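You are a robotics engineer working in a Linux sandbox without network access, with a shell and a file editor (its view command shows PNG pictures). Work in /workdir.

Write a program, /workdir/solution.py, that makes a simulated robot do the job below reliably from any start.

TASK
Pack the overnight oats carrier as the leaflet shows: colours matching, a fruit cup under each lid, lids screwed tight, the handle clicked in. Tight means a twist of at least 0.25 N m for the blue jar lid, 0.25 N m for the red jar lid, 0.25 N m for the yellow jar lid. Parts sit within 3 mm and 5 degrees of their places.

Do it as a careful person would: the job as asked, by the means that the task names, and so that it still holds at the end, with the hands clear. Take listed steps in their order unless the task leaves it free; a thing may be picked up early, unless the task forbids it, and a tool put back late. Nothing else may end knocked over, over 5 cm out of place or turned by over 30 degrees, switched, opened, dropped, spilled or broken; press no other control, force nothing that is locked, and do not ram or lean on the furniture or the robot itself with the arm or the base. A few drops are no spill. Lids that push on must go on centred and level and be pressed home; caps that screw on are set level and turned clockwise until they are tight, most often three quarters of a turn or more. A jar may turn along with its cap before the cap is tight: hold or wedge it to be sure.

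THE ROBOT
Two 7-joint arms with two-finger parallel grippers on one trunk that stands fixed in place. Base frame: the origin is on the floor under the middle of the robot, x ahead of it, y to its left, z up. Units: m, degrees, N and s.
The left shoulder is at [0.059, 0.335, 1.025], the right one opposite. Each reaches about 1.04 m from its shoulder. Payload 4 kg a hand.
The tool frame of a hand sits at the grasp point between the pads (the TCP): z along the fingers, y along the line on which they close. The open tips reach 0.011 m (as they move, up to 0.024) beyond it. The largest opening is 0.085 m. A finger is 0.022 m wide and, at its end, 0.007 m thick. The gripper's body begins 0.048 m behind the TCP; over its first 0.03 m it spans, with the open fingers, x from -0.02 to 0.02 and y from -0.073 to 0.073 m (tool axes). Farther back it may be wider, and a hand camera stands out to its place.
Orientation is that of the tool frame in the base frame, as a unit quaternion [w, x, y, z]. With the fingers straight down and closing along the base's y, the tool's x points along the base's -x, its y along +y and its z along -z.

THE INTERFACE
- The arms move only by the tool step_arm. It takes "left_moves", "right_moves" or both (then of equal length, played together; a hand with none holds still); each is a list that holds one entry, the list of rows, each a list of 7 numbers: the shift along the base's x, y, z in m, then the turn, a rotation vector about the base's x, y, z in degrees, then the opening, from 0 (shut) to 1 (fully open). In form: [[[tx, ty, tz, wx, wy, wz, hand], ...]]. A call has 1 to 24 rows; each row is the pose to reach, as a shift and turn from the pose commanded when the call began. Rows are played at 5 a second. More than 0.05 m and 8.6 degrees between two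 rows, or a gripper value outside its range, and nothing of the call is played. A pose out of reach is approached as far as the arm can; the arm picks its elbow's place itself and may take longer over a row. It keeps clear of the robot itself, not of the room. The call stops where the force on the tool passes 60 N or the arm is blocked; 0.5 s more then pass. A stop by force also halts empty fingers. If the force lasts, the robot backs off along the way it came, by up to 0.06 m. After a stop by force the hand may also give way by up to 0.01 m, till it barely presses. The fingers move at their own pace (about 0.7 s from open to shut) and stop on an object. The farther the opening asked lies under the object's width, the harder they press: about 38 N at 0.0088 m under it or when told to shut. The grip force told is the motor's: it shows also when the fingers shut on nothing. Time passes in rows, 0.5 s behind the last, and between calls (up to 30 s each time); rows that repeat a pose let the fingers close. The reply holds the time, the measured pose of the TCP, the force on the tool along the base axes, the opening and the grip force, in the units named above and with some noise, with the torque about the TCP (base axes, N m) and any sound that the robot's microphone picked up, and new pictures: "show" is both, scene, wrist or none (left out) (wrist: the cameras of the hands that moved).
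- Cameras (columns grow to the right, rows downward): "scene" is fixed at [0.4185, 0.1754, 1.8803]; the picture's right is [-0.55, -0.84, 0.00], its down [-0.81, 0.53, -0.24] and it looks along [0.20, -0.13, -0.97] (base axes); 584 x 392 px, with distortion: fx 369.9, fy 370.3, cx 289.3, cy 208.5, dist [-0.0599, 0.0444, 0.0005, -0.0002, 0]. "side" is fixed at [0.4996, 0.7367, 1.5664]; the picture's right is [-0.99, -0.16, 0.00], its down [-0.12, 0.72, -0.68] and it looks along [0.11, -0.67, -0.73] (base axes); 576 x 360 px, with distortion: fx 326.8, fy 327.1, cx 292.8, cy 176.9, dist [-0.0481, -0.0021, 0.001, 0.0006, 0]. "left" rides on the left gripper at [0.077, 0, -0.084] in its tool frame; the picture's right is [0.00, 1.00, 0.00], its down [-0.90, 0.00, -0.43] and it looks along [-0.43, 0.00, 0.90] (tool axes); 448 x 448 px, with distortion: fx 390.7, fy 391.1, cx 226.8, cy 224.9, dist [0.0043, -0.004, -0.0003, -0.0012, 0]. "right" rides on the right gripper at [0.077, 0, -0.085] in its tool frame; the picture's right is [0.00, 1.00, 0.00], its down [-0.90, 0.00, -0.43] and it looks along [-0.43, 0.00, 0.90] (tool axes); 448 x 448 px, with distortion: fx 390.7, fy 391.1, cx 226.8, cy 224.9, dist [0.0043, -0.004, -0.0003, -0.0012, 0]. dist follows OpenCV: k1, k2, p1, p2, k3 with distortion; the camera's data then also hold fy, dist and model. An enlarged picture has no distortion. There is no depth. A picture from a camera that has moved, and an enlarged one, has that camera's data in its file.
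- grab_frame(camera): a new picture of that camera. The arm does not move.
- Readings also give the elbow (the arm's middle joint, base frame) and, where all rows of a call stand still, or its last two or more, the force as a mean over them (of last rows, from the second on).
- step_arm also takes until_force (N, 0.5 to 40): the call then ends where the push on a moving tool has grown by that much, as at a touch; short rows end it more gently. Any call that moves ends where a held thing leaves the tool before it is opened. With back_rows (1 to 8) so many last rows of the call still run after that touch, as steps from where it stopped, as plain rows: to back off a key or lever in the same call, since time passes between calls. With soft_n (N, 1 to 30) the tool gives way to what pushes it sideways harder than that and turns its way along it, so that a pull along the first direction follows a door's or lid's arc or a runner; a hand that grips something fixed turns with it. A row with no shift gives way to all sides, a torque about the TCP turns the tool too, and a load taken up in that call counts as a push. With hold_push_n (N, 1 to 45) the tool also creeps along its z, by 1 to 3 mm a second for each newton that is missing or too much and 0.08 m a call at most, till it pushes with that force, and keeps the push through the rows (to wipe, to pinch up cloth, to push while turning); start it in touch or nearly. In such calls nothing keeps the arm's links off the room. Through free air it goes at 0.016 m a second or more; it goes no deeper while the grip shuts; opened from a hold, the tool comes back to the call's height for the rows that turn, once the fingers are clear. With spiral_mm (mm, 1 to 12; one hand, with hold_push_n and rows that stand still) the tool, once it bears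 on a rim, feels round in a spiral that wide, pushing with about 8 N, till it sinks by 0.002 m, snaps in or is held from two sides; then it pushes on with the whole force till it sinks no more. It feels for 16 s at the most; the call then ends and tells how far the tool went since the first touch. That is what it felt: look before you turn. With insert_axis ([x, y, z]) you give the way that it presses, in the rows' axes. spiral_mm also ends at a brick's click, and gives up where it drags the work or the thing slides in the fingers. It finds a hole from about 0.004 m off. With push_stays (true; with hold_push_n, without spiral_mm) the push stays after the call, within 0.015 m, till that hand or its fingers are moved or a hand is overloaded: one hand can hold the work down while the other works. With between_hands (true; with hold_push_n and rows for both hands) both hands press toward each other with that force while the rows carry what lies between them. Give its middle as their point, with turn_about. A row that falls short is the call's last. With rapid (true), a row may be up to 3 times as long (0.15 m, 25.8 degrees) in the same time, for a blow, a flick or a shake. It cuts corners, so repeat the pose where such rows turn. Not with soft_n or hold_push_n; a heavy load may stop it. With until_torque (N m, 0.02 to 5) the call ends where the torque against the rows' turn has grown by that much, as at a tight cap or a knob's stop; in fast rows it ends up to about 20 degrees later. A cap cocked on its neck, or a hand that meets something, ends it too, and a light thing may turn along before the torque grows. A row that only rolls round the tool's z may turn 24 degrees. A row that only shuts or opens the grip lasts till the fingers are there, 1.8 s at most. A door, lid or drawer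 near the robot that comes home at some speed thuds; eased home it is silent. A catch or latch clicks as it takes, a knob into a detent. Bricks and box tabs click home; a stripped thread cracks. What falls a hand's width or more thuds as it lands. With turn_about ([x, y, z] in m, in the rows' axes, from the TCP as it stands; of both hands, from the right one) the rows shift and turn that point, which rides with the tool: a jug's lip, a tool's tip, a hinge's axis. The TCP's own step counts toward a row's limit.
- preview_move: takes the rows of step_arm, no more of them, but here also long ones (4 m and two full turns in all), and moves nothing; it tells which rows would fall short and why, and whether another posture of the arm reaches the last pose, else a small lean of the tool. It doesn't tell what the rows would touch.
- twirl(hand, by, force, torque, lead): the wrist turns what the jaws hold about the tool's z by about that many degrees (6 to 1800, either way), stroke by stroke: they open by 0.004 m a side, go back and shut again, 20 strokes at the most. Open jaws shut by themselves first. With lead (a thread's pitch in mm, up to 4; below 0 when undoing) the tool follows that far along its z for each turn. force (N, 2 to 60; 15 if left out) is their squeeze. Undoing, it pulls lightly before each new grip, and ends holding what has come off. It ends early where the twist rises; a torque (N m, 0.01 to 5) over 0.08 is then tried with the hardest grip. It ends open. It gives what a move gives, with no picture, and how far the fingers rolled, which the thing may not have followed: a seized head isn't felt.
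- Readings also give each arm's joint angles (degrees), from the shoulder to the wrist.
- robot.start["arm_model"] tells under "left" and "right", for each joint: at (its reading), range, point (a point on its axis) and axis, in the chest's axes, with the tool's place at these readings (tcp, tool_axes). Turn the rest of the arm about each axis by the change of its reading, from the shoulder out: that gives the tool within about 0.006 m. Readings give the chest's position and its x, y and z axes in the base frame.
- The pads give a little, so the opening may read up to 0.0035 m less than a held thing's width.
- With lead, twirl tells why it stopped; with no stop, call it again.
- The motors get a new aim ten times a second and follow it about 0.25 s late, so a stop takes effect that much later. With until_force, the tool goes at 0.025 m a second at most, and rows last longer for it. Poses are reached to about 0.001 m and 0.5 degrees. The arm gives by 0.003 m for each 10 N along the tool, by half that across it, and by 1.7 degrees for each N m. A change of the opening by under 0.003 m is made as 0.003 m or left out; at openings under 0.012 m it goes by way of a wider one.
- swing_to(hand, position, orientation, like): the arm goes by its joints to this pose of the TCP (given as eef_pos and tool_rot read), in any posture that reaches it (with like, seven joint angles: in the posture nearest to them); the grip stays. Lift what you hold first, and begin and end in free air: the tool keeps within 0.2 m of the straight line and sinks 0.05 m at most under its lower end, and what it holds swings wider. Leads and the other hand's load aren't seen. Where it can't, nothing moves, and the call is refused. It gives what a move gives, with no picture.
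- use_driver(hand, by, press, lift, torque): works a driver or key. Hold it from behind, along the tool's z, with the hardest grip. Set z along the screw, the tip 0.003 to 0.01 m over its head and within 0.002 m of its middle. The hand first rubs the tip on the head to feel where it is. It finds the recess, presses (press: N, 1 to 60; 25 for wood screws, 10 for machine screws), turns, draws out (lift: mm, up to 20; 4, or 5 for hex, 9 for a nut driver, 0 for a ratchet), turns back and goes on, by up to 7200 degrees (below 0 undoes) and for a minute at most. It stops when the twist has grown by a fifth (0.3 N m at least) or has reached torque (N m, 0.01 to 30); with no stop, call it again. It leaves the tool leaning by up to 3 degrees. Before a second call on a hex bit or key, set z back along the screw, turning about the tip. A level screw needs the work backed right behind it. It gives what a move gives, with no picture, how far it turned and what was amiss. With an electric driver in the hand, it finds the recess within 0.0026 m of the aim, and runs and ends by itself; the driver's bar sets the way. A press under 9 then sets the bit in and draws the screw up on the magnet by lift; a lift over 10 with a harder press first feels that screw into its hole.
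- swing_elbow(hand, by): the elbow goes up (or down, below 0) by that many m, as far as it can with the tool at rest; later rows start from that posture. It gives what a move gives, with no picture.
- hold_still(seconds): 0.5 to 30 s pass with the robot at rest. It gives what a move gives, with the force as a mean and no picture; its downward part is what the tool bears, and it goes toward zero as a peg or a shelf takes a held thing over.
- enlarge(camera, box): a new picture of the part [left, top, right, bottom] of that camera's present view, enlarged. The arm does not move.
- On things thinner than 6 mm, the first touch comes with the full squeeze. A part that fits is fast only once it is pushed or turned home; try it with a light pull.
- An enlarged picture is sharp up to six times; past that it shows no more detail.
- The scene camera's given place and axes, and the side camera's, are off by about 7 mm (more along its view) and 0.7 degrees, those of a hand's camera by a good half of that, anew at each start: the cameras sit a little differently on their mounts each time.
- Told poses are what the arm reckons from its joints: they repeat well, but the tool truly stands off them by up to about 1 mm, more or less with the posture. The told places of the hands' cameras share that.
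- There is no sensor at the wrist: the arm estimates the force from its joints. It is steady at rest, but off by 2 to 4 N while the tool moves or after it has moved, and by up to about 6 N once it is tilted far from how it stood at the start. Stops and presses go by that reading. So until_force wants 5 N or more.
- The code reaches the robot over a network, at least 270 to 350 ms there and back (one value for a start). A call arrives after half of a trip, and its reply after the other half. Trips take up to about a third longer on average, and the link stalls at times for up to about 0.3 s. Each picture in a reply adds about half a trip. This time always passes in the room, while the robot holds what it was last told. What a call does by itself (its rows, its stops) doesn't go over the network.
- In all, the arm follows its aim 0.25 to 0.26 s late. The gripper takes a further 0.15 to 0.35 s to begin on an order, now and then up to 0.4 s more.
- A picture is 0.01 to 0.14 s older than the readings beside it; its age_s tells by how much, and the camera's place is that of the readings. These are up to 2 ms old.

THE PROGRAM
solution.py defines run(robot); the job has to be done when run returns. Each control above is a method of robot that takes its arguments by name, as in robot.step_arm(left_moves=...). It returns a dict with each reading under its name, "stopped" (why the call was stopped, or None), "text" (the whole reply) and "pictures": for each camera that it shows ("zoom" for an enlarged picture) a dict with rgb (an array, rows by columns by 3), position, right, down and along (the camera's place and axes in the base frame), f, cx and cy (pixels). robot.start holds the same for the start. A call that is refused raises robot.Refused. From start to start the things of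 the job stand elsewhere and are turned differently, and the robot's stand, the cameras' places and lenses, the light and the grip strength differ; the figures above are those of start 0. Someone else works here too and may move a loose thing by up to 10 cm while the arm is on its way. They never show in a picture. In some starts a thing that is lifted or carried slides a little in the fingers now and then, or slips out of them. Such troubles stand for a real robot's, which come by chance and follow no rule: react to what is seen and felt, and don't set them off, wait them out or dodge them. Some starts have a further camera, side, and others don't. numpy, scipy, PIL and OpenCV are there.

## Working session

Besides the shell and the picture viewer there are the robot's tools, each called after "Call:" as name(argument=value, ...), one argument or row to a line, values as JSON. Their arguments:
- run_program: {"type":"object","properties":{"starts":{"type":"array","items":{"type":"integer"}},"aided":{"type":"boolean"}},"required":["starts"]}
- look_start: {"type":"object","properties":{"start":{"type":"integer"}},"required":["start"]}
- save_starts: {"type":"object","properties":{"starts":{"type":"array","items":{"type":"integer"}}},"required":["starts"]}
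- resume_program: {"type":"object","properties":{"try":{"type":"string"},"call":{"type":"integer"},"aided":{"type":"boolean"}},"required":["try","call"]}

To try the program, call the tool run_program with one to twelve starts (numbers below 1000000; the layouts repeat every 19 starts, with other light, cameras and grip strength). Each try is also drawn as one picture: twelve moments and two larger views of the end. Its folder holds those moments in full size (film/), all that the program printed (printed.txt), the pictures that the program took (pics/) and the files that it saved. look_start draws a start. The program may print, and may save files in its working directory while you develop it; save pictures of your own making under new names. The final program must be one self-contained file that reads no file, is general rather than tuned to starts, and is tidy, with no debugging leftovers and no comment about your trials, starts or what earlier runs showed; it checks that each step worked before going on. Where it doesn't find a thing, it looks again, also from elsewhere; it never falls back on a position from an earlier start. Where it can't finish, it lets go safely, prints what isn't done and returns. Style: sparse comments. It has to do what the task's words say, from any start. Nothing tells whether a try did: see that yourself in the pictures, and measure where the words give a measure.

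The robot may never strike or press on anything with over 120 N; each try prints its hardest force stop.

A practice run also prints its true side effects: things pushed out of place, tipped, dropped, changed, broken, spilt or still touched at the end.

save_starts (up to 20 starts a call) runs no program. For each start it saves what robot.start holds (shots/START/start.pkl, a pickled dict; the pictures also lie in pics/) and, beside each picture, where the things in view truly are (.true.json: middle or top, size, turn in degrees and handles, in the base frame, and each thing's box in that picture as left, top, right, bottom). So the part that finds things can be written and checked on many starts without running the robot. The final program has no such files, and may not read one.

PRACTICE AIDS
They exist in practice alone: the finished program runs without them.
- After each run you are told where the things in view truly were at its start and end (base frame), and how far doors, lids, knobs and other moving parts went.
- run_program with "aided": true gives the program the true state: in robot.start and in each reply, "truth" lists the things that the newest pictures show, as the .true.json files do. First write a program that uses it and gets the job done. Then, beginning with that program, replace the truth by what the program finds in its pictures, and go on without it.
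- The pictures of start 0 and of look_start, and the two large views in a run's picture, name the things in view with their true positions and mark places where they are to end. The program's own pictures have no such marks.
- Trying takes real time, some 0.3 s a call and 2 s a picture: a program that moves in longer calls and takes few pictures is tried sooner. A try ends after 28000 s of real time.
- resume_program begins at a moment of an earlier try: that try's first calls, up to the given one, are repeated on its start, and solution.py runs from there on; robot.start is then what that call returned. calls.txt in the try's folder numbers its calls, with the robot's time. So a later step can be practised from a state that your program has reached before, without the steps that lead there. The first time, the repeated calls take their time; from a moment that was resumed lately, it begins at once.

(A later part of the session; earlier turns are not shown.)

```bash
cd /workdir && ls && wc -l src/*.py && cat src/a_base.py src/b_vision.py
```

```text
build.py
dev.py
fake.py
jars.pkl
mont.py
mounts.pkl
mounts2.pkl
off.py
old_base.py
out.txt
pics
plan_test.py
runs
shapefit.py
shots
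solution.py
src
src_old
start0
t1.py
t10.py
t11.py
t12.py
t13.py
t14.py
t15.py
t16.py
t17.py
t2.py
t3.py
t4.py
t5.py
t6.py
t7.py
t8.py
t9.py
v
vw.py
  178 src/a_base.py
  239 src/b_vision.py
  185 src/c_arm.py
  176 src/d_parts.py
  155 src/e_find.py
  231 src/f_cell.py
   85 src/g_plan.py
  250 src/h_pack.py
   47 src/y_debug.py
    9 src/z_run.py
 1555 total
"""Pack the overnight oats carrier: jars, fruit cups, lids, ice packs, spoons, handle.

The hand cameras are calibrated on the carrier, and parts are located by fitting their outlines.
A planner picks grasps that suit both ends of a move, setting a part down on the way where it
has to be stood up or passed to the other hand. Poses are 4x4 matrices; units are m and degrees.
"""
import itertools

import cv2
import numpy as np
from scipy.optimize import least_squares
from scipy.spatial.transform import Rotation

HANDS = ('left', 'right')
X, Y, Z = np.eye(3)
MM = 0.001


# ---------------------------------------------------------------- geometry

def norm(v):
    return np.linalg.norm(v, axis=-1)


def unit(v):
    v = np.asarray(v, float)
    return v / np.maximum(norm(v), 1e-12)[..., None]


def dot(a, b):
    return np.sum(a * b, axis=-1)


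def rot(axis, degrees):
    return Rotation.from_rotvec(np.multiply.outer(degrees, unit(axis)), degrees=True).as_matrix()


def rotvec(R):
    return Rotation.from_matrix(R).as_rotvec(degrees=True)


def pose(R=np.eye(3), p=(0, 0, 0)):
    R, p = np.asarray(R, float), np.asarray(p, float)
    T = np.zeros(np.broadcast_shapes(R.shape[:-2], p.shape[:-1]) + (4, 4))
    T[..., :3, :3], T[..., :3, 3], T[..., 3, 3] = R, p, 1
    return T


def inv(T):
    return np.linalg.inv(T)


def place(T, points):
    return points @ np.swapaxes(T[..., :3, :3], -1, -2) + T[..., None, :3, 3]


def shifted(T, by):
    return pose(T[..., :3, :3], T[..., :3, 3] + by)


def nudged(T, twist):
    """T shifted by twist[:3] and turned about its own origin by twist[3:] (radians)."""
    return pose(Rotation.from_rotvec(twist[3:]).as_matrix() @ T[:3, :3], T[:3, 3] + twist[:3])


def twist_to(A, B):
    """The twist that nudges A onto B."""
    return np.r_[B[:3, 3] - A[:3, 3], np.radians(rotvec(B[:3, :3] @ A[:3, :3].T))]


def angle(a, b):
    return np.degrees(np.arccos(np.clip(dot(unit(a), unit(b)), -1, 1)))


def apart(A, B):
    return norm(A[:3, 3] - B[:3, 3]), norm(rotvec(A[:3, :3] @ B[:3, :3].T))


def heading(v):
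    return np.degrees(np.arctan2(v[..., 1], v[..., 0]))


def wrap(degrees, period=360):
    return (degrees + period / 2) % period - period / 2


def turned_onto(T, a, b):
    """T turned about its origin, by the least angle, so that direction a becomes b."""
    return pose(rot(np.cross(a, b) + 1e-12 * X, angle(a, b)) @ T[:3, :3], T[:3, 3])


class Solids:
    """Boxes, each cut by a cylinder round its own z: rows of (pose, half sizes, radius)."""

    def __init__(self, rows):
        self.rows = list(rows)
        self.frames = np.array([r[0] for r in self.rows]).reshape(-1, 4, 4)
        self.half = np.array([r[1] for r in self.rows], float).reshape(-1, 3)
        self.radius = np.array([r[2] for r in self.rows], float)

    def __add__(self, other):
        return Solids(self.rows + other.rows)

    def at(self, T):
        return Solids((T @ frame, half, radius) for frame, half, radius in self.rows)

    def scaled(self, factor):
        return Solids((pose(frame[:3, :3], frame[:3, 3] * factor), np.multiply(half, factor), radius * factor)
                      for frame, half, radius in self.rows)

    def corners(self, grow=0.0):
        """For each solid, points that span it."""
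        ring = rot(Z, np.arange(0, 360, 22.5)) @ X
        spans = []
        for frame, half, radius in zip(self.frames, self.half + grow, self.radius + grow):
            flat = np.clip(ring * 9, -half, half)
            flat = ring * radius if radius <= half[:2].min() else flat * np.minimum(1, radius / norm(flat))[:, None]
            spans.append(place(frame, np.vstack([flat + half * Z, flat - half * Z])))
        return spans

    def local(self, points, pick=slice(None)):
        frames = self.frames[pick]
        return (points - frames[:, None, :3, 3]) @ frames[:, :3, :3]

    def distances(self, points, pick=slice(None)):
        p = self.local(points, pick)
        x, y, z = np.moveaxis(np.abs(p) - self.half[pick, None], -1, 0)

        def join(a, b):
            return np.hypot(np.maximum(a, 0), np.maximum(b, 0)) + np.minimum(np.maximum(a, b), 0)
        flat = np.maximum(join(x, y), np.hypot(p[..., 0], p[..., 1]) - self.radius[pick, None])
        return join(flat, z)

    def clearance(self, balls, most=0.03):
        """Free gap of each set of balls (..., n, xyzr), counted up to most."""
        flat = balls.reshape(-1, 4)
        gaps = np.full(len(flat), float(most))
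        extent = (np.abs(self.frames[:, :3, :3]) @ self.half[..., None])[..., 0] + most
        low, high = flat[:, :3] - flat[:, 3:], flat[:, :3] + flat[:, 3:]
        start, end = self.frames[:, :3, 3] - extent, self.frames[:, :3, 3] + extent
        for i in np.flatnonzero(np.all((start < high.max(0)) & (end > low.min(0)), axis=1)):
            near = np.flatnonzero(low[:, 2] < end[i, 2])
            near = near[np.all((low[near] < end[i]) & (high[near] > start[i]), axis=1)]
            gaps[near] = np.minimum(gaps[near], self.distances(flat[near, :3], [i])[0] - flat[near, 3])
        return gaps.reshape(balls.shape[:-1]).min(-1)

    def hide(self, eye, points, slack=1.2 * MM):
        """Which points lie behind a solid, seen from eye."""
        if not self.rows or not len(points):
            return np.zeros(len(points), bool)
        o = self.local(eye[None])
        d = self.local(points) - o
        length = norm(d)
        d = d / length[..., None] + 1e-9
        half = self.half[:, None] - 0.2 * MM
        a, b = (-half - o) / d, (half - o) / d
        enter, leave = np.minimum(a, b).max(-1), np.maximum(a, b).min(-1)
        dd, od = dot(d[..., :2], d[..., :2]), dot(o[..., :2], d[..., :2])
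        root = od ** 2 - dd * (dot(o[..., :2], o[..., :2]) - (self.radius[:, None] - 0.2 * MM) ** 2)
        span = np.sqrt(np.maximum(root, 0))
        enter = np.maximum(enter, (-od - span) / dd)
        leave = np.minimum(leave, (-od + span) / dd)
        return np.any((root > 0) & (enter < leave) & (enter > 0) & (enter < length - slack), axis=0)


def block(half, centre=(0, 0, 0), radius=9e3, R=np.eye(3)):
    return pose(R, centre), half, radius


def post(radius, z0, z1, x=0.0, y=0.0):
    return block((radius, radius, (z1 - z0) / 2), (x, y, (z0 + z1) / 2), radius)


def rod(radius, a, b):
    a, b = np.array(a, float), np.array(b, float)
    return block((radius, radius, norm(b - a) / 2), (a + b) / 2, radius, turned_onto(np.eye(4), Z, b - a)[:3, :3])


# ---------------------------------------------------------------- outlines and their fit to pictures

PLAIN, RED, BLUE, YELLOW, CYAN, GREY, SLATE, LIGHT, DARK, OWN = range(10)
# Columns of an edge table: point, tangent, normals of both faces, outward direction, tint, crease flag.
POINT, TANGENT, FACE_A, FACE_B, OUT = (slice(i, i + 3) for i in range(0, 15, 3))
TINT, CREASE = 15, 16
COARSE, NEAR, FINE = (np.array(reaches) * MM for reaches in ((12, 8, 5, 3, 1.5), (6, 3, 1.5), (3, 1.5, 1)))


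def rounded(hx, hy, r, n=5):
    """Corners of a rounded rectangle, anticlockwise."""
    corners = []
    for k, (sx, sy) in enumerate(((1, 1), (-1, 1), (-1, -1), (1, -1))):
        a = np.radians(90 * k + np.linspace(0, 90, n + 1))
        corners += list(np.c_[sx * (hx - r) + r * np.cos(a), sy * (hy - r) + r * np.sin(a)])
    return np.array(corners)


def box(hx, hy, x=0.0, y=0.0):
    return np.array([(x + hx, y + hy), (x - hx, y + hy), (x - hx, y - hy), (x + hx, y - hy)])


def oval(rx, ry=None, x=0.0, y=0.0, n=40):
    a = np.linspace(0, 2 * np.pi, n, endpoint=False)
    return np.c_[x + rx * np.cos(a), y + (ry or rx) * np.sin(a)]


def edge_rows(*columns):
    n = len(columns[0])
    return np.hstack([np.broadcast_to(c, (n, 3 if i < 5 else 1)) for i, c in enumerate(columns)])


def wall_normals(shape):
    sides = np.c_[np.roll(shape, -1, 0) - shape, np.zeros(len(shape))]
    return sides, unit(np.cross(sides, Z))


def rim(shape, z, up, tint, crease=False, hollow=False, painted=False, step=3.0):
    """The edge where a prism's wall meets its top (up 1) or bottom (up -1)."""
    sides, normals = wall_normals(shape)
    counts = np.maximum(1, np.round(norm(sides) / step)).astype(int)
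    i = np.repeat(np.arange(len(shape)), counts)
    t = np.concatenate([(np.arange(c) + 0.5) / c for c in counts])[:, None]
    wall = normals[i] * (-1 if hollow else 1)
    points = np.c_[shape, np.full(len(shape), z)][i] + sides[i] * t
    if painted:
        return edge_rows(points, unit(sides[i]), wall, 0 * Z, up * Z, tint, 0)
    return edge_rows(points, unit(sides[i]), wall, up * Z, wall + up * Z, tint, crease)


def flanks(shape, z0, z1, tint, step=3.0):
    """The upright edges of a prism."""
    after = wall_normals(shape)[1]
    before = np.roll(after, 1, 0)
    n = max(2, round((z1 - z0) / step))
    return np.vstack([edge_rows(np.c_[shape, np.full(len(shape), z)], Z, before, after, before + after, tint, 0)
                      for z in z0 + (z1 - z0) * (np.arange(n) + 0.5) / n])


def prism(shape, z0, z1, tint, crease=False):
    return np.vstack([rim(shape, z0, -1, tint), rim(shape, z1, 1, tint, crease), flanks(shape, z0, z1, tint)])


def moved_edges(T, edges):
    out = edges.copy()
    out[:, :15] = (edges[:, :15].reshape(-1, 5, 3) @ T[:3, :3].T).reshape(-1, 15)
    out[:, POINT] += T[:3, 3]
    return out


def is_tinted(edges):
    return (edges[:, TINT] > PLAIN) & (edges[:, TINT] < LIGHT)


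def ramp(value, low, high):
    return np.clip((value - low) / (high - low), 0, 1)


def camera_pose(picture):
    return pose(np.column_stack([picture[k] for k in ('right', 'down', 'along')]), picture['position'])


class Outline:
    """The edges of a thing, and the solids with which it blocks the sight."""

    def __init__(self, edges, opaque, on_hand=False):
        self.edges, self.opaque, self.on_hand = edges, opaque, on_hand


class View:
    """An enlarged picture from a hand camera, with how much each pixel looks like each tint."""

    def __init__(self, picture, arm):
        self.arm, self.gap, self.told = arm, arm.gap, camera_pose(picture)
        self.tool = self.told @ inv(CAMERA)
        self.f, self.centre = picture['f'], np.array([picture['cx'], picture['cy']])
        self.rgb = cv2.GaussianBlur(picture['rgb'].astype(np.float32), (0, 0), 0.7)
        self.size = np.array(self.rgb.shape[1::-1])
        self.recalibrate()
        red, green, blue = np.moveaxis(np.log(cv2.GaussianBlur(self.rgb, (0, 0), 0.6) + 15), -1, 0)
        metal = (cv2.dilate(self.clear, np.ones((21, 21))) == 0) & (self.rgb[..., 1] > 90)
        if metal.sum() > 100:
            arm.cast = np.clip([np.median((channel - green)[metal]) for channel in (red, blue)], -0.08, 0.08)
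        u, v = red - green - arm.cast[0], blue - green - arm.cast[1]
        grey, shade = ramp(v - u, -0.24, -0.12), ramp(self.rgb[..., 1], 180, 90)
        self.tints = np.array([0 * u, ramp(u + 0.3 * np.minimum(v, 0), 0.25, 0.55),
                               ramp(v - np.maximum(u, 0) - 0.06 * shade, 0.04, 0.28),
                               ramp(-v - np.maximum(1.7 * u, 0.22) - 0.25 * shade, 0.06, 0.22),
                               ramp(-u - 2 * np.maximum(v, 0) - 0.15 * shade, 0.08, 0.22),
                               grey, grey * ramp(np.percentile(red, 75) - red, 0.2, 0.4)])

    def recalibrate(self):
        self.pose = self.told @ self.arm.mount
        self.eye = self.pose[:3, 3]
        self.clear = np.ones(self.size[::-1], np.uint8)
        balls = moved_balls(self.tool, gripper_balls(self.gap))
        for centre, depth, radius in zip(*self.project(balls[:, :3]), balls[:, 3]):
            if depth > 0.045:
                cv2.circle(self.clear, tuple(centre.astype(int)), int(self.f * (radius * 1.1 + MM) / depth), 0, -1)

    def project(self, points):
        c = (points - self.eye) @ self.pose[:3, :3]
        return c[..., :2] / np.maximum(c[..., 2:], 1e-3) * self.f + self.centre, c[..., 2]

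    def on_level(self, pixel, z):
        ray = self.pose[:3, :3] @ np.r_[(pixel - self.centre) / self.f, 1]
        return self.eye + ray * (z - self.eye[2]) / min(ray[2], -1e-3)

    def shows(self, points, on_hand=False):
        pixels, depth = self.project(points)
        inside = np.all((pixels > 4) & (pixels < self.size - 5), axis=-1) & (depth > 0.03)
        column, row = np.clip(pixels, 0, self.size - 1).astype(int).T
        return inside & ((self.clear[row, column] > 0) | on_hand)

    def visible(self, outline, T, others):
        """The edges that this view should show of an outline at pose T."""
        sight = unit(place(inv(T), self.eye[None]) - outline.edges[:, POINT])
        a, b = dot(sight, outline.edges[:, FACE_A]), dot(sight, outline.edges[:, FACE_B])
        crease = (a > 0.1) & (b > 0.1) & (outline.edges[:, CREASE] > 0)
        keep = np.where(outline.edges[:, FACE_B].any(axis=1), (a > 0) != (b > 0), a > 0.27) | crease
        edges = moved_edges(T, outline.edges[keep])
        edges[crease[keep] & is_tinted(edges), TINT] = PLAIN
        edges[crease[keep], OUT] = edges[crease[keep], FACE_A]
        edges = edges[self.shows(edges[:, POINT], outline.on_hand)]
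        edges = edges[~outline.opaque.hide(place(inv(T), self.eye[None])[0], place(inv(T), edges[:, POINT]))]
        return edges[~others.hide(self.eye, edges[:, POINT])]

    def patches(self, tint, explained):
        """Outlines of the patches of a tint that lie outside the explained solids."""
        mask = (self.tints[tint] > 0.5).astype(np.uint8) & self.clear
        for corners in explained.corners(2 * MM):
            pixels, depth = self.project(corners)
            if depth.min() > 0.02:
                cv2.fillConvexPoly(mask, cv2.convexHull(pixels.astype(np.int32)), 0)
        mask = cv2.morphologyEx(mask, cv2.MORPH_OPEN, np.ones((2, 2), np.uint8))
        contours = cv2.findContours(mask, cv2.RETR_EXTERNAL, cv2.CHAIN_APPROX_SIMPLE)[0]
        return [contour[:, 0] - 0.5 for contour in contours if cv2.contourArea(contour) > 80]

    def match(self, edges, reach, on_hand=False):
        """Search across each edge; gives normals, found pixels, weights and m per pixel."""
        pixels, depth = self.project(edges[:, POINT])
        tangent = unit(self.project(edges[:, POINT] + MM * edges[:, TANGENT])[0] - pixels)
        normal = tangent[:, ::-1] * [1, -1]
        normal[dot(self.project(edges[:, POINT] + MM * edges[:, OUT])[0] - pixels, normal) < 0] *= -1
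        scale = np.median(depth) / self.f
        span = int(np.clip(reach / scale, 3, 70))
        steps = np.arange(-span - 3, span + 4)
        grid = (pixels[:, None] + normal[:, None] * steps[:, None]).astype(np.float32)

        def sample(image):
            return sum(cv2.remap(image, (grid + k * tangent[:, None]).astype(np.float32), None, cv2.INTER_LINEAR,
                                 borderMode=cv2.BORDER_REPLICATE) for k in (-1.5, 0, 1.5)) / 3
        profile = sample(self.rgb)
        change = (profile[:, 4:-2] - profile[:, 2:-4]) / 2
        slope = norm(change)
        tint = edges[:, TINT].astype(int)
        fall = np.ones_like(slope)
        for t in np.unique(tint):
            if t in (LIGHT, DARK):
                fall[tint == t] = change[tint == t].sum(-1) * (1 if t == DARK else -1) > 0
            elif t != PLAIN:
                p = sample(self.tints[t])[tint == t]
                fall[tint == t] = (p[:, :-6] + p[:, 1:-5] - p[:, 5:-1] - p[:, 6:]) / 2
        peak = np.zeros_like(slope, bool)
        peak[:, 1:-1] = (slope[:, 1:-1] >= slope[:, :-2]) & (slope[:, 1:-1] > slope[:, 2:])
        free = (cv2.remap(self.clear, grid[:, 3:-3], None, cv2.INTER_NEAREST) > 0) | on_hand
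        score = (peak & free & (fall > 0.3) & (slope > 3.5)) * np.minimum(fall, 0.7) * np.sqrt(slope)
        score = score * np.exp(-0.7 * (steps[3:-3] / span) ** 2)
        best, row = np.clip(score.argmax(1), 1, 2 * span - 1), np.arange(len(edges))
        a, b, c = slope[row, best - 1], slope[row, best], slope[row, best + 1]
        offset = best - span + np.clip(0.5 * (a - c) / np.minimum(a - 2 * b + c, -1e-6), -1, 1)
        weight = (score[row, best] > 0) * np.where(is_tinted(edges), 1, np.minimum(b / 20, 0.6))
        return normal, pixels + normal * offset[:, None], weight, scale


class Fit:
    """A fitted pose, its information matrix, and how many of the edges due were found."""

    def __init__(self, T, information, counts):
        self.pose, self.information = T, information
        counts = np.array(counts, float).reshape(-1, 4)
        self.due, self.found = counts[:, :2].sum(0) + counts[:, 2:].sum(0) / 2
        self.share = self.found / (self.due + 4)
        self.merit = self.share * self.found ** 0.2
        self.witnesses = int(np.sum((counts[:, 1] >= 8) & (counts[:, 1] > 0.4 * counts[:, 0])))


def fit_outline(outline, T, views, others, reaches, spread=(30, 30, 30, 30, 30, 30), axes=np.eye(3)):
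    """Move T till the edges lie on the pictures'; spread (mm, degrees along axes) holds it near T."""
    start, frame = T, np.kron(np.eye(2), axes.T)
    stiffness = frame.T @ np.diag(np.r_[np.multiply(spread[:3], MM), np.radians(spread[3:])] ** -2.0) @ frame
    for reach in reaches:
        seen = []
        for view in views:
            edges = view.visible(outline, T, others)
            if reach > 3.5 * MM and is_tinted(edges).any():
                edges = edges[is_tinted(edges)]
            if len(edges):
                seen.append((view, place(inv(T), edges[:, POINT]), is_tinted(edges),
                             *view.match(edges, reach, outline.on_hand)))
        for _ in range(3):
            H, g, counts = stiffness.copy(), stiffness @ twist_to(T, start), []
            for view, local, tinted, normal, found, weight, scale in seen:
                points = place(T, local)
                pixels, depth = view.project(points)
                error = dot(found - pixels, normal) * scale
                along = np.c_[normal, -dot(normal, pixels - view.centre) / view.f] @ view.pose[:3, :3].T
                along *= (view.f * scale / np.maximum(depth, 0.02))[:, None]
                J = np.c_[along, np.cross(points - T[:3, 3], along)]
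                w = weight / (1 + (error / max(reach / 2.5, 0.8 * scale)) ** 2) ** 2
                w *= 20 / max(len(w), 60) / (0.1 * MM + 0.3 * scale) ** 2
                H += J.T @ (J * w[:, None])
                g += J.T @ (w * error)
                hit = (weight > 0) & (np.abs(error) < 0.6 * MM + 0.9 * scale)
                counts.append((tinted.sum(), hit[tinted].sum(), (~tinted).sum(), hit[~tinted].sum()))
            T = nudged(T, np.linalg.solve(H, g))
    return Fit(T, H, counts)
```

```bash
cd /workdir && cat src/c_arm.py src/d_parts.py
```

```text
# ---------------------------------------------------------------- arms

UPPER_ARM, FOREARM, WRIST_TO_TCP = 0.4208, 0.3143, 0.3095
MAX_GAP = 0.0853
DOWN = np.diag([1.0, -1.0, -1.0])
CAMERA = pose(rot(Y, -25.5) @ rot(Z, 90), [0.0768, 0, -0.0847])
REST_JOINTS = [-20, 8, 0, 100, 0, 72, 20]


def tip_reach(gap):
    """How far the finger tips stand beyond the TCP at this opening."""
    return min(0.024, np.sqrt(0.05715 ** 2 - (gap / 2 - 0.005) ** 2) - 0.032)


def gripper_balls(gap):
    """The hand as balls (x, y, z, radius) in the tool frame."""
    g, tip = gap / 2 / MM, tip_reach(gap) / MM
    finger = [(x, g + 3.7, tip - back, 3.7) for x in (-7.6, 0, 7.6) for back in (3.5, 9.5, 15.5, 21.5, 27.5, 34)]
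    finger += [(x, g + 7.5, tip - back, 5) for x in (-3, 3) for back in (11, 18, 25, 32)]
    finger += [(x, g + y, tip - back, 8) for x in (-7, 7) for y, back in ((8, 44), (16, 49), (24, 51))]
    for t in np.linspace(0.2, 1, 5):
        finger += [(x, (g + 24) * (1 - t) + (54 + g / 6) * t, (tip - 51) * (1 - t) - (60 + g / 1.8) * t, 9) for x in (-8, 8)]
    for t in (0.3, 0.6):
        finger += [(x, (g + 8) * (1 - t) + 13 * t, (tip - 44) * (1 - t) - 75 * t, 8) for x in (-11.5, 11.5)]
    body = [(x, y, -58, 10) for x in (-9, 9) for y in (-14, 0, 14)]
    body += [(0, y, -82, 21) for y in (-42, -21, 0, 21, 42)]
    body += [(0, 0, -back, r) for back, r in ((122, 42), (150, 42), (190, 45), (230, 48), (270, 52), (310, 58))]
    body += [(79, 0, -99, 22), (53, 0, -113, 10)]
    body += [(-43, y, -back, 17) for y in (-13, 13) for back in (92, 110)]
    body += [(62, y, -150, 21) for y in (-32, 0, 32)]
    return np.array(finger + [(x, -y, z, r) for x, y, z, r in finger] + body) * MM


def moved_balls(T, balls):
    centres = place(T, balls[:, :3])
    return np.concatenate([centres, np.broadcast_to(balls[:, 3:], centres.shape[:-1] + (1,))], axis=-1)


def backed(T, by):
    return shifted(T, -by * T[..., :3, 2])


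def yaw_and_lean(R):
    """Split a tool orientation into a turn about the vertical and a lean that turns with it."""
    q = Rotation.from_matrix(R @ DOWN).as_quat()
    yaw = wrap(2 * np.degrees(np.arctan2(q[2], q[3])))
    return yaw, rotvec(rot(Z, -yaw) @ R @ DOWN)


def blend(A, B, extra_turn=0, pivot=0.0, step=0.02):
    """Poses from A to B; the point pivot behind the TCP goes straight, and a level load stays level."""
    (yaw_a, lean_a), (yaw_b, lean_b) = yaw_and_lean(A[:3, :3]), yaw_and_lean(B[:3, :3])
    turn = wrap(yaw_b - yaw_a) + extra_turn
    n = int(max(norm(A[:3, 3] - B[:3, 3]) / step, (abs(turn) + norm(lean_b - lean_a)) / (step * 300))) + 1
    t = np.linspace(0, 1, n + 1)[:, None]
    leans = Rotation.from_rotvec(lean_a * (1 - t) + lean_b * t, degrees=True).as_matrix()
    R = rot(Z, yaw_a + turn * t[:, 0]) @ leans @ DOWN
    return backed(pose(R, backed(A, pivot)[:3, 3] * (1 - t) + backed(B, pivot)[:3, 3] * t), -pivot)


def aim_camera(target, direction, distance, roll):
    """Tool poses whose camera looks at target; roll is the heading of the picture's top."""
    along = unit(direction)
    top = rot(Z, roll) @ X
    down = -unit(top - along * dot(top, along)[..., None])
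    R = np.stack(np.broadcast_arrays(np.cross(down, along), down, along), axis=-1)
    return pose(R, target - along * distance) @ inv(CAMERA)


class Arm:
    """One arm: its reach, its readings and its basic moves."""

    def __init__(self, robot, name):
        self.robot, self.name = robot, name
        self.reading = robot.start
        self.shoulder = np.add(robot.start['chest position'], robot.start['arm_model'][name]['point'][0]) + 0.1284 * Z
        self.side = np.sign(self.shoulder[1])
        self.rest = pose(DOWN, self.shoulder + [0.33, 0.12 * self.side, 0.03])
        self.opening = 1.0
        self.mount, self.cast = np.eye(4), np.zeros(2)
        self.load = self.hold = None
        self.width = 0.0
        self.bias = (camera_pose(robot.start['pictures'][name]) @ inv(CAMERA))[:3, 3] - self.read('eef_pos')
        self.aim, self.trust = self.pose, 0

    def read(self, key):
        return np.array(self.reading[f'{self.name}_{key}'], float)

    @property
    def pose(self):
        R = Rotation.from_quat(np.roll(self.read('tool_rot'), -1)).as_matrix()
        return pose(R, self.read('eef_pos') + self.bias)

    @property
    def gap(self):
        return float(self.read('finger_gap'))

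    def posture(self, T):
        """Shoulder to wrist distance and the three wrist joints, with the elbow up."""
        x, z = T[..., :3, 0], T[..., :3, 2]
        line = backed(T, WRIST_TO_TCP)[..., :3, 3] - self.shoulder
        reach, line = norm(line), unit(line)
        side = unit(np.cross(Z, line))
        c = np.clip((FOREARM ** 2 + reach ** 2 - UPPER_ARM ** 2) / (2 * FOREARM * reach), -1, 1)[..., None]
        fore = c * line - np.sqrt(1 - c ** 2) * np.cross(line, side)
        hinge = unit(np.cross(fore, z))
        twist = np.degrees(np.arctan2(dot(z, side), dot(z, np.cross(side, fore))))
        roll = np.degrees(np.arctan2(dot(x, hinge), dot(x, np.cross(z, hinge))))
        return reach, twist, angle(fore, z), roll

    def strain(self, T):
        """0 in an easy posture, 1 at the edge of what the arm should be asked to do."""
        reach, twist, bend, roll = self.posture(T)
        return np.max([0 * reach, (reach - 0.64) / 0.085, (0.40 - reach) / 0.10, (np.abs(twist) - 60) / 45,
                       (35 - bend) / 20, (bend - 90) / 22, (np.abs(roll) - 110) / 48], axis=0)

    @property
    def solids(self):
        return Solids([block((25, 70, 50), (0, 0, -30)), block((85, 55, 45), (20, 0, -120)),
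                       post(58, -370, -160)]).scaled(MM).at(self.pose)

    def call(self, control, **options):
        reply = getattr(self.robot, control)(**options)
        self.reading = {**self.reading, **reply}
        trace(self, control, options, reply)  #DBG
        return reply

    def snap(self):
        width = self.robot.start['pictures'][self.name]['rgb'].shape[1::-1]
        view = View(self.call('enlarge', camera=self.name, box=[0, 0, *width])['pictures']['zoom'], self)
        # The camera's place is steadier than the readings, and the commanded pose isn't told at all.
        self.bias = self.bias + (view.tool - self.pose)[:3, 3] / 10
        self.trust = min(self.trust + 1, 5)
        log('   aim', twist_to(self.aim, view.tool) * np.r_[[1000] * 3, [57.3] * 3], self.trust, self.bias / MM)  #DBG
        self.aim = nudged(self.aim, twist_to(self.aim, view.tool) / self.trust)
        keep(view, self)  #DBG
        return view

    def resync(self):
        self.aim, self.trust = self.pose, 0

    def play(self, poses, **options):
        """One step_arm call through the poses; tells why it stopped, if it did."""
        twists = [twist_to(self.aim, T) for T in poses]
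        rows = [[*twist[:3].tolist(), *np.degrees(twist[3:]).tolist(), self.opening] for twist in twists]
        stopped = self.call('step_arm', **{f'{self.name}_moves': [rows]}, **options)['stopped']
        self.aim = poses[-1]
        off = apart(self.aim, self.pose)[0]
        if stopped or off > 4 * MM or 'hold_push_n' in options:
            self.resync()
        return stopped or ('fell short' if off > 0.015 else None)

    def follow(self, path, speed=0.04, **options):
        """Run along a path, easing in and out; speed is in m a row."""
        path = np.concatenate([self.aim[None], path])
        twists = np.array([twist_to(A, B) for A, B in zip(path, path[1:])])
        way = np.r_[0, np.cumsum(np.maximum(norm(twists[:, :3]) / speed, np.degrees(norm(twists[:, 3:])) / 7.5) + 1e-6)]
        steps = np.ones(int(way[-1] + 1.6))
        steps[[0, -1]] = 0.7 if len(steps) > 2 else 1
        marks = np.interp(np.cumsum(steps) / steps.sum() * way[-1], way, np.arange(len(way)))
        poses = [nudged(path[i], twists[i] * (u - i)) for u in marks for i in [min(int(u), len(twists) - 1)]]
        for chunk in np.array_split(poses, (len(poses) + 22) // 23):
            first = np.degrees(norm(twist_to(self.aim, chunk[0])[3:])) > 8.3 or apart(self.aim, chunk[0])[0] > 0.048
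            lead_in = [nudged(self.aim, twist_to(self.aim, chunk[0]) / 2)] * int(first)
            stopped = self.play([*lead_in, *chunk], **options)
            if stopped:
                return stopped
        return None

    def line(self, T, speed=0.02, **options):
        return self.follow(T[None], speed, **options)

    def set_gap(self, gap):
        self.opening = float(np.clip(gap / MAX_GAP, 0, 1))

    def grip(self, gap):
        self.set_gap(gap)
        self.play([self.aim] * 2)

    def swing_home(self):
        self.call('swing_to', hand=self.name, position=self.rest[:3, 3].tolist(), like=REST_JOINTS,
                  orientation=np.roll(Rotation.from_matrix(self.rest[:3, :3]).as_quat(), 1).tolist())
        self.resync()


# ---------------------------------------------------------------- the kit (sizes in mm)

COLOURS = {'blue': BLUE, 'red': RED, 'yellow': YELLOW}
PITCH, FLOOR, POCKET_X, TUBE_X, SLOT_X, SLOT_Y, SOCKET_Y = 78, 6, -24, 23, 53, 48, 124
FINGER_ROOM = 3.5 * MM


def pinches(width, closing, approach, points, tilts, bites, cost=0.0):
    """Grasps (tool pose, width, cost) with the tips a bite beyond a point, tilted about the closing line."""
    grasps = []
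    for point, tilt, bite, side in itertools.product(points, tilts, bites, (1, -1)):
        z = rot(closing, tilt) @ approach
        x = np.cross(closing, z)
        aside = 4 * np.sin(np.radians(2 * tilt)) * (bite < 8)
        centre = (point + z * bite - x * aside) * MM - z * tip_reach(width * MM)
        T = pose(np.column_stack([side * x, side * np.array(closing), z]), centre)
        grasps.append((T, width * MM, cost + (max(bites) - bite) / 30 + norm(np.subtract(point, points[0])) / 60))
    return grasps


class Kind:
    """A sort of part: how it looks, the room it takes, how it rests and how it may be held."""

    def __init__(self, edges, solids, opaque=None, centre=(0, 0, 0), turns=(np.eye(3),), rests=((Z, 360),),
                 twin=None, grasps=(), depth=0, squeeze=9, tint=OWN, holders=(), rank=0, slack=3):
        self.edges = np.vstack(edges)
        self.edges[:, POINT] *= MM
        self.solids, self.opaque = Solids(solids).scaled(MM), Solids(solids if opaque is None else opaque).scaled(MM)
        self.hull, self.rank = np.unique(np.vstack(self.solids.corners()).round(5), axis=0), rank
        self.balls = np.c_[self.hull, np.zeros(len(self.hull))]
        self.centre, self.depth, self.squeeze, self.tint = np.multiply(centre, MM), depth * MM, squeeze * MM, tint
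        self.slack = slack * MM
        self.turns, self.holders = pose(np.array(turns)), Solids(holders).scaled(MM)
        self.rests = [(turned_onto(np.eye(4), up, Z), period) for up, period in rests]
        self.twin = None if twin is None else pose(rot(twin, 180), self.centre - rot(twin, 180) @ self.centre)
        kept = []
        for T, width, cost in grasps:
            alike = kept and np.abs(self.turns[:, None] @ np.array([k[0] for k in kept]) - T).max((2, 3)).min() < 1e-5
            if not alike and self.solids.clearance(moved_balls(T, gripper_balls(width + 2 * FINGER_ROOM))) > 2 * MM:
                end_on = ramp(np.abs(unit((T @ CAMERA)[:3, 3])[2]), 0.9, 0.98)
                kept.append((T, width, cost + 1.5 * end_on))
        self.grasps, self.widths, self.costs = (np.array([k[i] for k in kept]) for i in range(3))


def carrier_kind():
    edges, solids = [rim(box(70, 138), FLOOR, 1, DARK, step=9), rim(box(70, 138), 0, -1, DARK, step=9)], []

    def pocket(hx, hy, x, y, tint):
        for z, up in ((26, 1), (FLOOR + 0.5, -1)):
            edges.append(rim(box(hx + 3, hy + 3, x, y), z, up, tint, step=5))
            edges.append(rim(box(hx, hy, x, y), z, up, tint, hollow=True, step=5))
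        for s in (1, -1):
            solids.append(block((1.5, hy + 3, 13), (x + s * (hx + 1.5), y, 13)))
            solids.append(block((hx + 3, 1.5, 13), (x, y + s * (hy + 1.5), 13)))

    def tube(bore, x, y, z, tint):
        edges.append(prism(oval(10.5, None, x, y, 20), FLOOR + 0.5, z, tint))
        edges.append(rim(oval(bore, None, x, y, 16), z, 1, LIGHT, crease=True, hollow=True))
        solids.append(post(10.5, 0, z, x, y))
    for tint, row in zip(COLOURS.values(), (1, 0, -1)):
        pocket(26.2, 26.2, POCKET_X, row * PITCH, tint)
        tube(6.6, TUBE_X, row * PITCH, 34, tint)
    for side in (1, -1):
        pocket(10.1, 36.15, SLOT_X, side * SLOT_Y, LIGHT)
        tube(6.35, 0, side * SOCKET_Y, 28, LIGHT)
    return Kind(edges, solids + [block((70, 138, FLOOR / 2), (0, 0, FLOOR / 2))])


def jar_kind():
    band = rounded(25.2, 25.2, 8.4)
    return Kind([rim(band, 28, -1, OWN, painted=True), rim(band, 40, 1, OWN, painted=True), flanks(band, 28, 40, PLAIN),
                 prism(rounded(23.1, 23.1, 7.7), 3, 46, PLAIN, crease=True)],
                [block((25.5, 25.5, 27.5), (0, 0, 27.5), 32.5), post(23.3, 55, 70)],
                opaque=[block((22.8, 22.8, 21.3), (0, 0, 24.5), 29), block((25, 25, 6), (0, 0, 34), 31.5)],
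                centre=(0, 0, 34), turns=rot(Z, [0, 90, 180, 270]), rests=((Z, 90), (X, 360), (-Z, 90)), twin=X,
                grasps=pinches(50, Y, -Z, [(0, 0, 34), (0, 0, 42), (0, 0, 48)], range(-135, 136, 15), (16, 6)), depth=20, rank=3)


def cup_kind():
    return Kind([prism(oval(22.45), 14, 26, OWN, crease=True), rim(oval(20.6), 26, 1, LIGHT, crease=True, hollow=True, step=1.5),
                 flanks(oval(18), 0, 14, OWN), rim(oval(18), 0, -1, OWN)],
                [post(22.5, 14, 26), post(18, 0, 14)], centre=(0, 0, 15), turns=rot(Z, np.arange(0, 360, 15)),
                rests=((Z, 15), (-Z, 15), (rot(Y, -18) @ X, 360)), twin=X,
                grasps=pinches(45, Y, -Z, [(0, 0, 21), (0, 0, 22.5)], range(-135, 136, 15), (5.5,)), depth=14, squeeze=4, rank=1)


def lid_kind():
    return Kind([rim(oval(28.8), 0, -1, OWN), rim(oval(28.3), 28.5, 1, OWN, crease=True), flanks(oval(29), 2, 26, OWN),
                 rim(oval(24.5), 0, -1, PLAIN, crease=True, hollow=True)],
                [post(29, 0, 29)], opaque=[post(28, 0.5, 28)], centre=(0, 0, 14.3), turns=rot(Z, np.arange(0, 360, 15)),
                rests=((Z, 15), (-Z, 15), (X, 360)), twin=X,
                grasps=pinches(57, Y, -Z, [(0, 0, 15), (0, 0, 19)], range(-135, 136, 15), (9, 5)), depth=28, slack=7)


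def pack_kind():
    half, r = np.array([35, 9, 29]), 2.5
    edges = [moved_edges(pose(np.roll(np.eye(3), k, 0)), flanks(rounded(a, b, r, 3), r - c, c - r, OWN))
             for k in range(3) for a, b, c in [np.roll(half, -k)]]
    around = range(-90, 91, 15)
    return Kind(edges, [block(half)], opaque=[block(half - 1)], turns=[np.eye(3), *rot(np.eye(3), 180)],
                rests=((Z, 180), (Y, 180), (X, 180)),
                grasps=pinches(18, Y, -Z, [(0, 0, 8), (0, 0, 14)], around, (8,))
                + pinches(70, X, -Z, [(0, 0, 6), (0, 0, 14)], around, (10, 3), 0.3)
                + pinches(58, Z, -X, [(6, 0, 0)], around, (10, 3), 0.3), depth=20)


def spoon_kind():
    bowl = pose(rot(Y, -90), (-3, 0, 87))
    return Kind([flanks(oval(6, n=24), 0, 62, OWN), rim(oval(6, n=16), 0, -1, OWN),
                 moved_edges(bowl, np.vstack([rim(oval(17, 12, n=30), 0, 1, OWN), rim(oval(17, 12, n=30), -1, -1, OWN)]))],
                [post(6, 0, 72), block((3, 12, 17), (0, 0, 87))], opaque=[post(5.8, 0, 62), post(4, 62, 72)],
                centre=(0, 0, 55), rests=((Z, 360), (X, 360), (-X, 360)), twin=Z,
                grasps=pinches(6, X, -Z, [(0, 0, 88), (0, 0, 93)], range(-60, 61, 10), (10,))
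                + pinches(12, Y, -Z, [(0, 0, 52)], range(-120, 121, 15), (5,), 1.0),
                depth=28, holders=[post(11, 0, 20)], rank=2)


def handle_kind():
    bend = [(0, SOCKET_Y - 30 + 30 * np.cos(a), 105 + 30 * np.sin(a)) for a in np.radians(np.linspace(0, 90, 5))]
    line = np.array([(0, SOCKET_Y, 0), *bend, (0, 45, 135)])
    tubes = [rod(6, a * flip, b * flip) for a, b in zip(line, line[1:]) for flip in ((1, 1, 1), (1, -1, 1))]
    sleeve = rod(10, (0, -45, 135), (0, 45, 135))
    edges = [moved_edges(frame, flanks(oval(6, n=24), -half[2], half[2], GREY, step=5)) for frame, half, _ in tubes]
    grasps = [grasp for roll in range(-90, 91, 10) for grasp in pinches(
        20, rot(Y, roll) @ X, rot(Y, roll) @ -Z, [(0, 0, 135)], (0, -20, 20), (12,), abs(roll) / 90)]
    return Kind(edges + [moved_edges(sleeve[0], prism(oval(10, n=24), -45, 45, SLATE))], tubes + [sleeve],
                centre=(0, 0, 135), turns=rot(Z, [0, 180]), rests=((Z, 180), (X, 360)), grasps=grasps, depth=22, tint=SLATE,
                holders=[post(11, 0, 20, 0, side * SOCKET_Y) for side in (1, -1)], rank=4)


def pad_outline(gap):
    """The far edges and tips of both finger pads, in the tool frame."""
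    pad = rim(rounded(11.2, 30, 5.6, 4), 0, 1, DARK, step=2)
    pad = pad[(pad[:, 1] > -4) & ((pad[:, 0] < 0) | (pad[:, 1] > 28))]
    pad[:, POINT], pad[:, OUT], pad[:, FACE_A], pad[:, FACE_B] = pad[:, POINT] * MM, pad[:, FACE_A], Z, -Z
    sides = [pose(rot(X, 90), (0, s * (gap / 2 + 0.2 * MM), tip_reach(gap) - 29.6 * MM)) for s in (1, -1)]
    return Outline(np.vstack([moved_edges(side, pad) for side in sides]), Solids([]), on_hand=True)


class Part(Outline):
    """One thing of the kit; seat is its place in the carrier's frame."""

    def __init__(self, name, kind, tint=None, seat=(0, 0, 0)):
        self.name, self.kind, self.tint = name, kind, tint or kind.tint
        super().__init__(kind.edges.copy(), kind.opaque)
        self.edges[self.edges[:, TINT] == OWN, TINT] = self.tint
        self.standing = Outline(self.edges[self.edges[:, 2] > 22 * MM], self.opaque) if kind.holders.rows else self
        self.seat = pose(p=np.multiply(seat, MM))
        self.pose = self.base = self.holder = None
        self.packed = self.tight = False

    @property
    def middle(self):
        return place(self.pose, self.kind.centre[None])[0]

    @property
    def solids(self):
        return self.kind.solids.at(self.pose)


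def kit():
    """The parts in the leaflet's order."""
    jar, cup, lid, pack, spoon = jar_kind(), cup_kind(), lid_kind(), pack_kind(), spoon_kind()

    def three(noun, kind, x, z):
        return [Part(f'{colour} {noun}', kind, tint, (x, row * PITCH, FLOOR + z))
                for (colour, tint), row in zip(COLOURS.items(), (1, 0, -1))]
    packs = [Part(f'{hand} ice pack', pack, CYAN, (SLOT_X, side * SLOT_Y, FLOOR + 29)) for hand, side in zip(HANDS, (1, -1))]
    for part in packs:
        part.seat[:3, :3] = rot(Z, 90)
    jars, cups, lids = three('jar', jar, POCKET_X, 0), three('cup', cup, POCKET_X, 56), three('lid', lid, POCKET_X, 56)
    for part, base in zip(cups + lids, jars + jars):
        part.base = base
    return jars + cups + lids + packs + three('spoon', spoon, TUBE_X, 0) + [Part('handle', handle_kind(), seat=(0, 0, FLOOR))]
```

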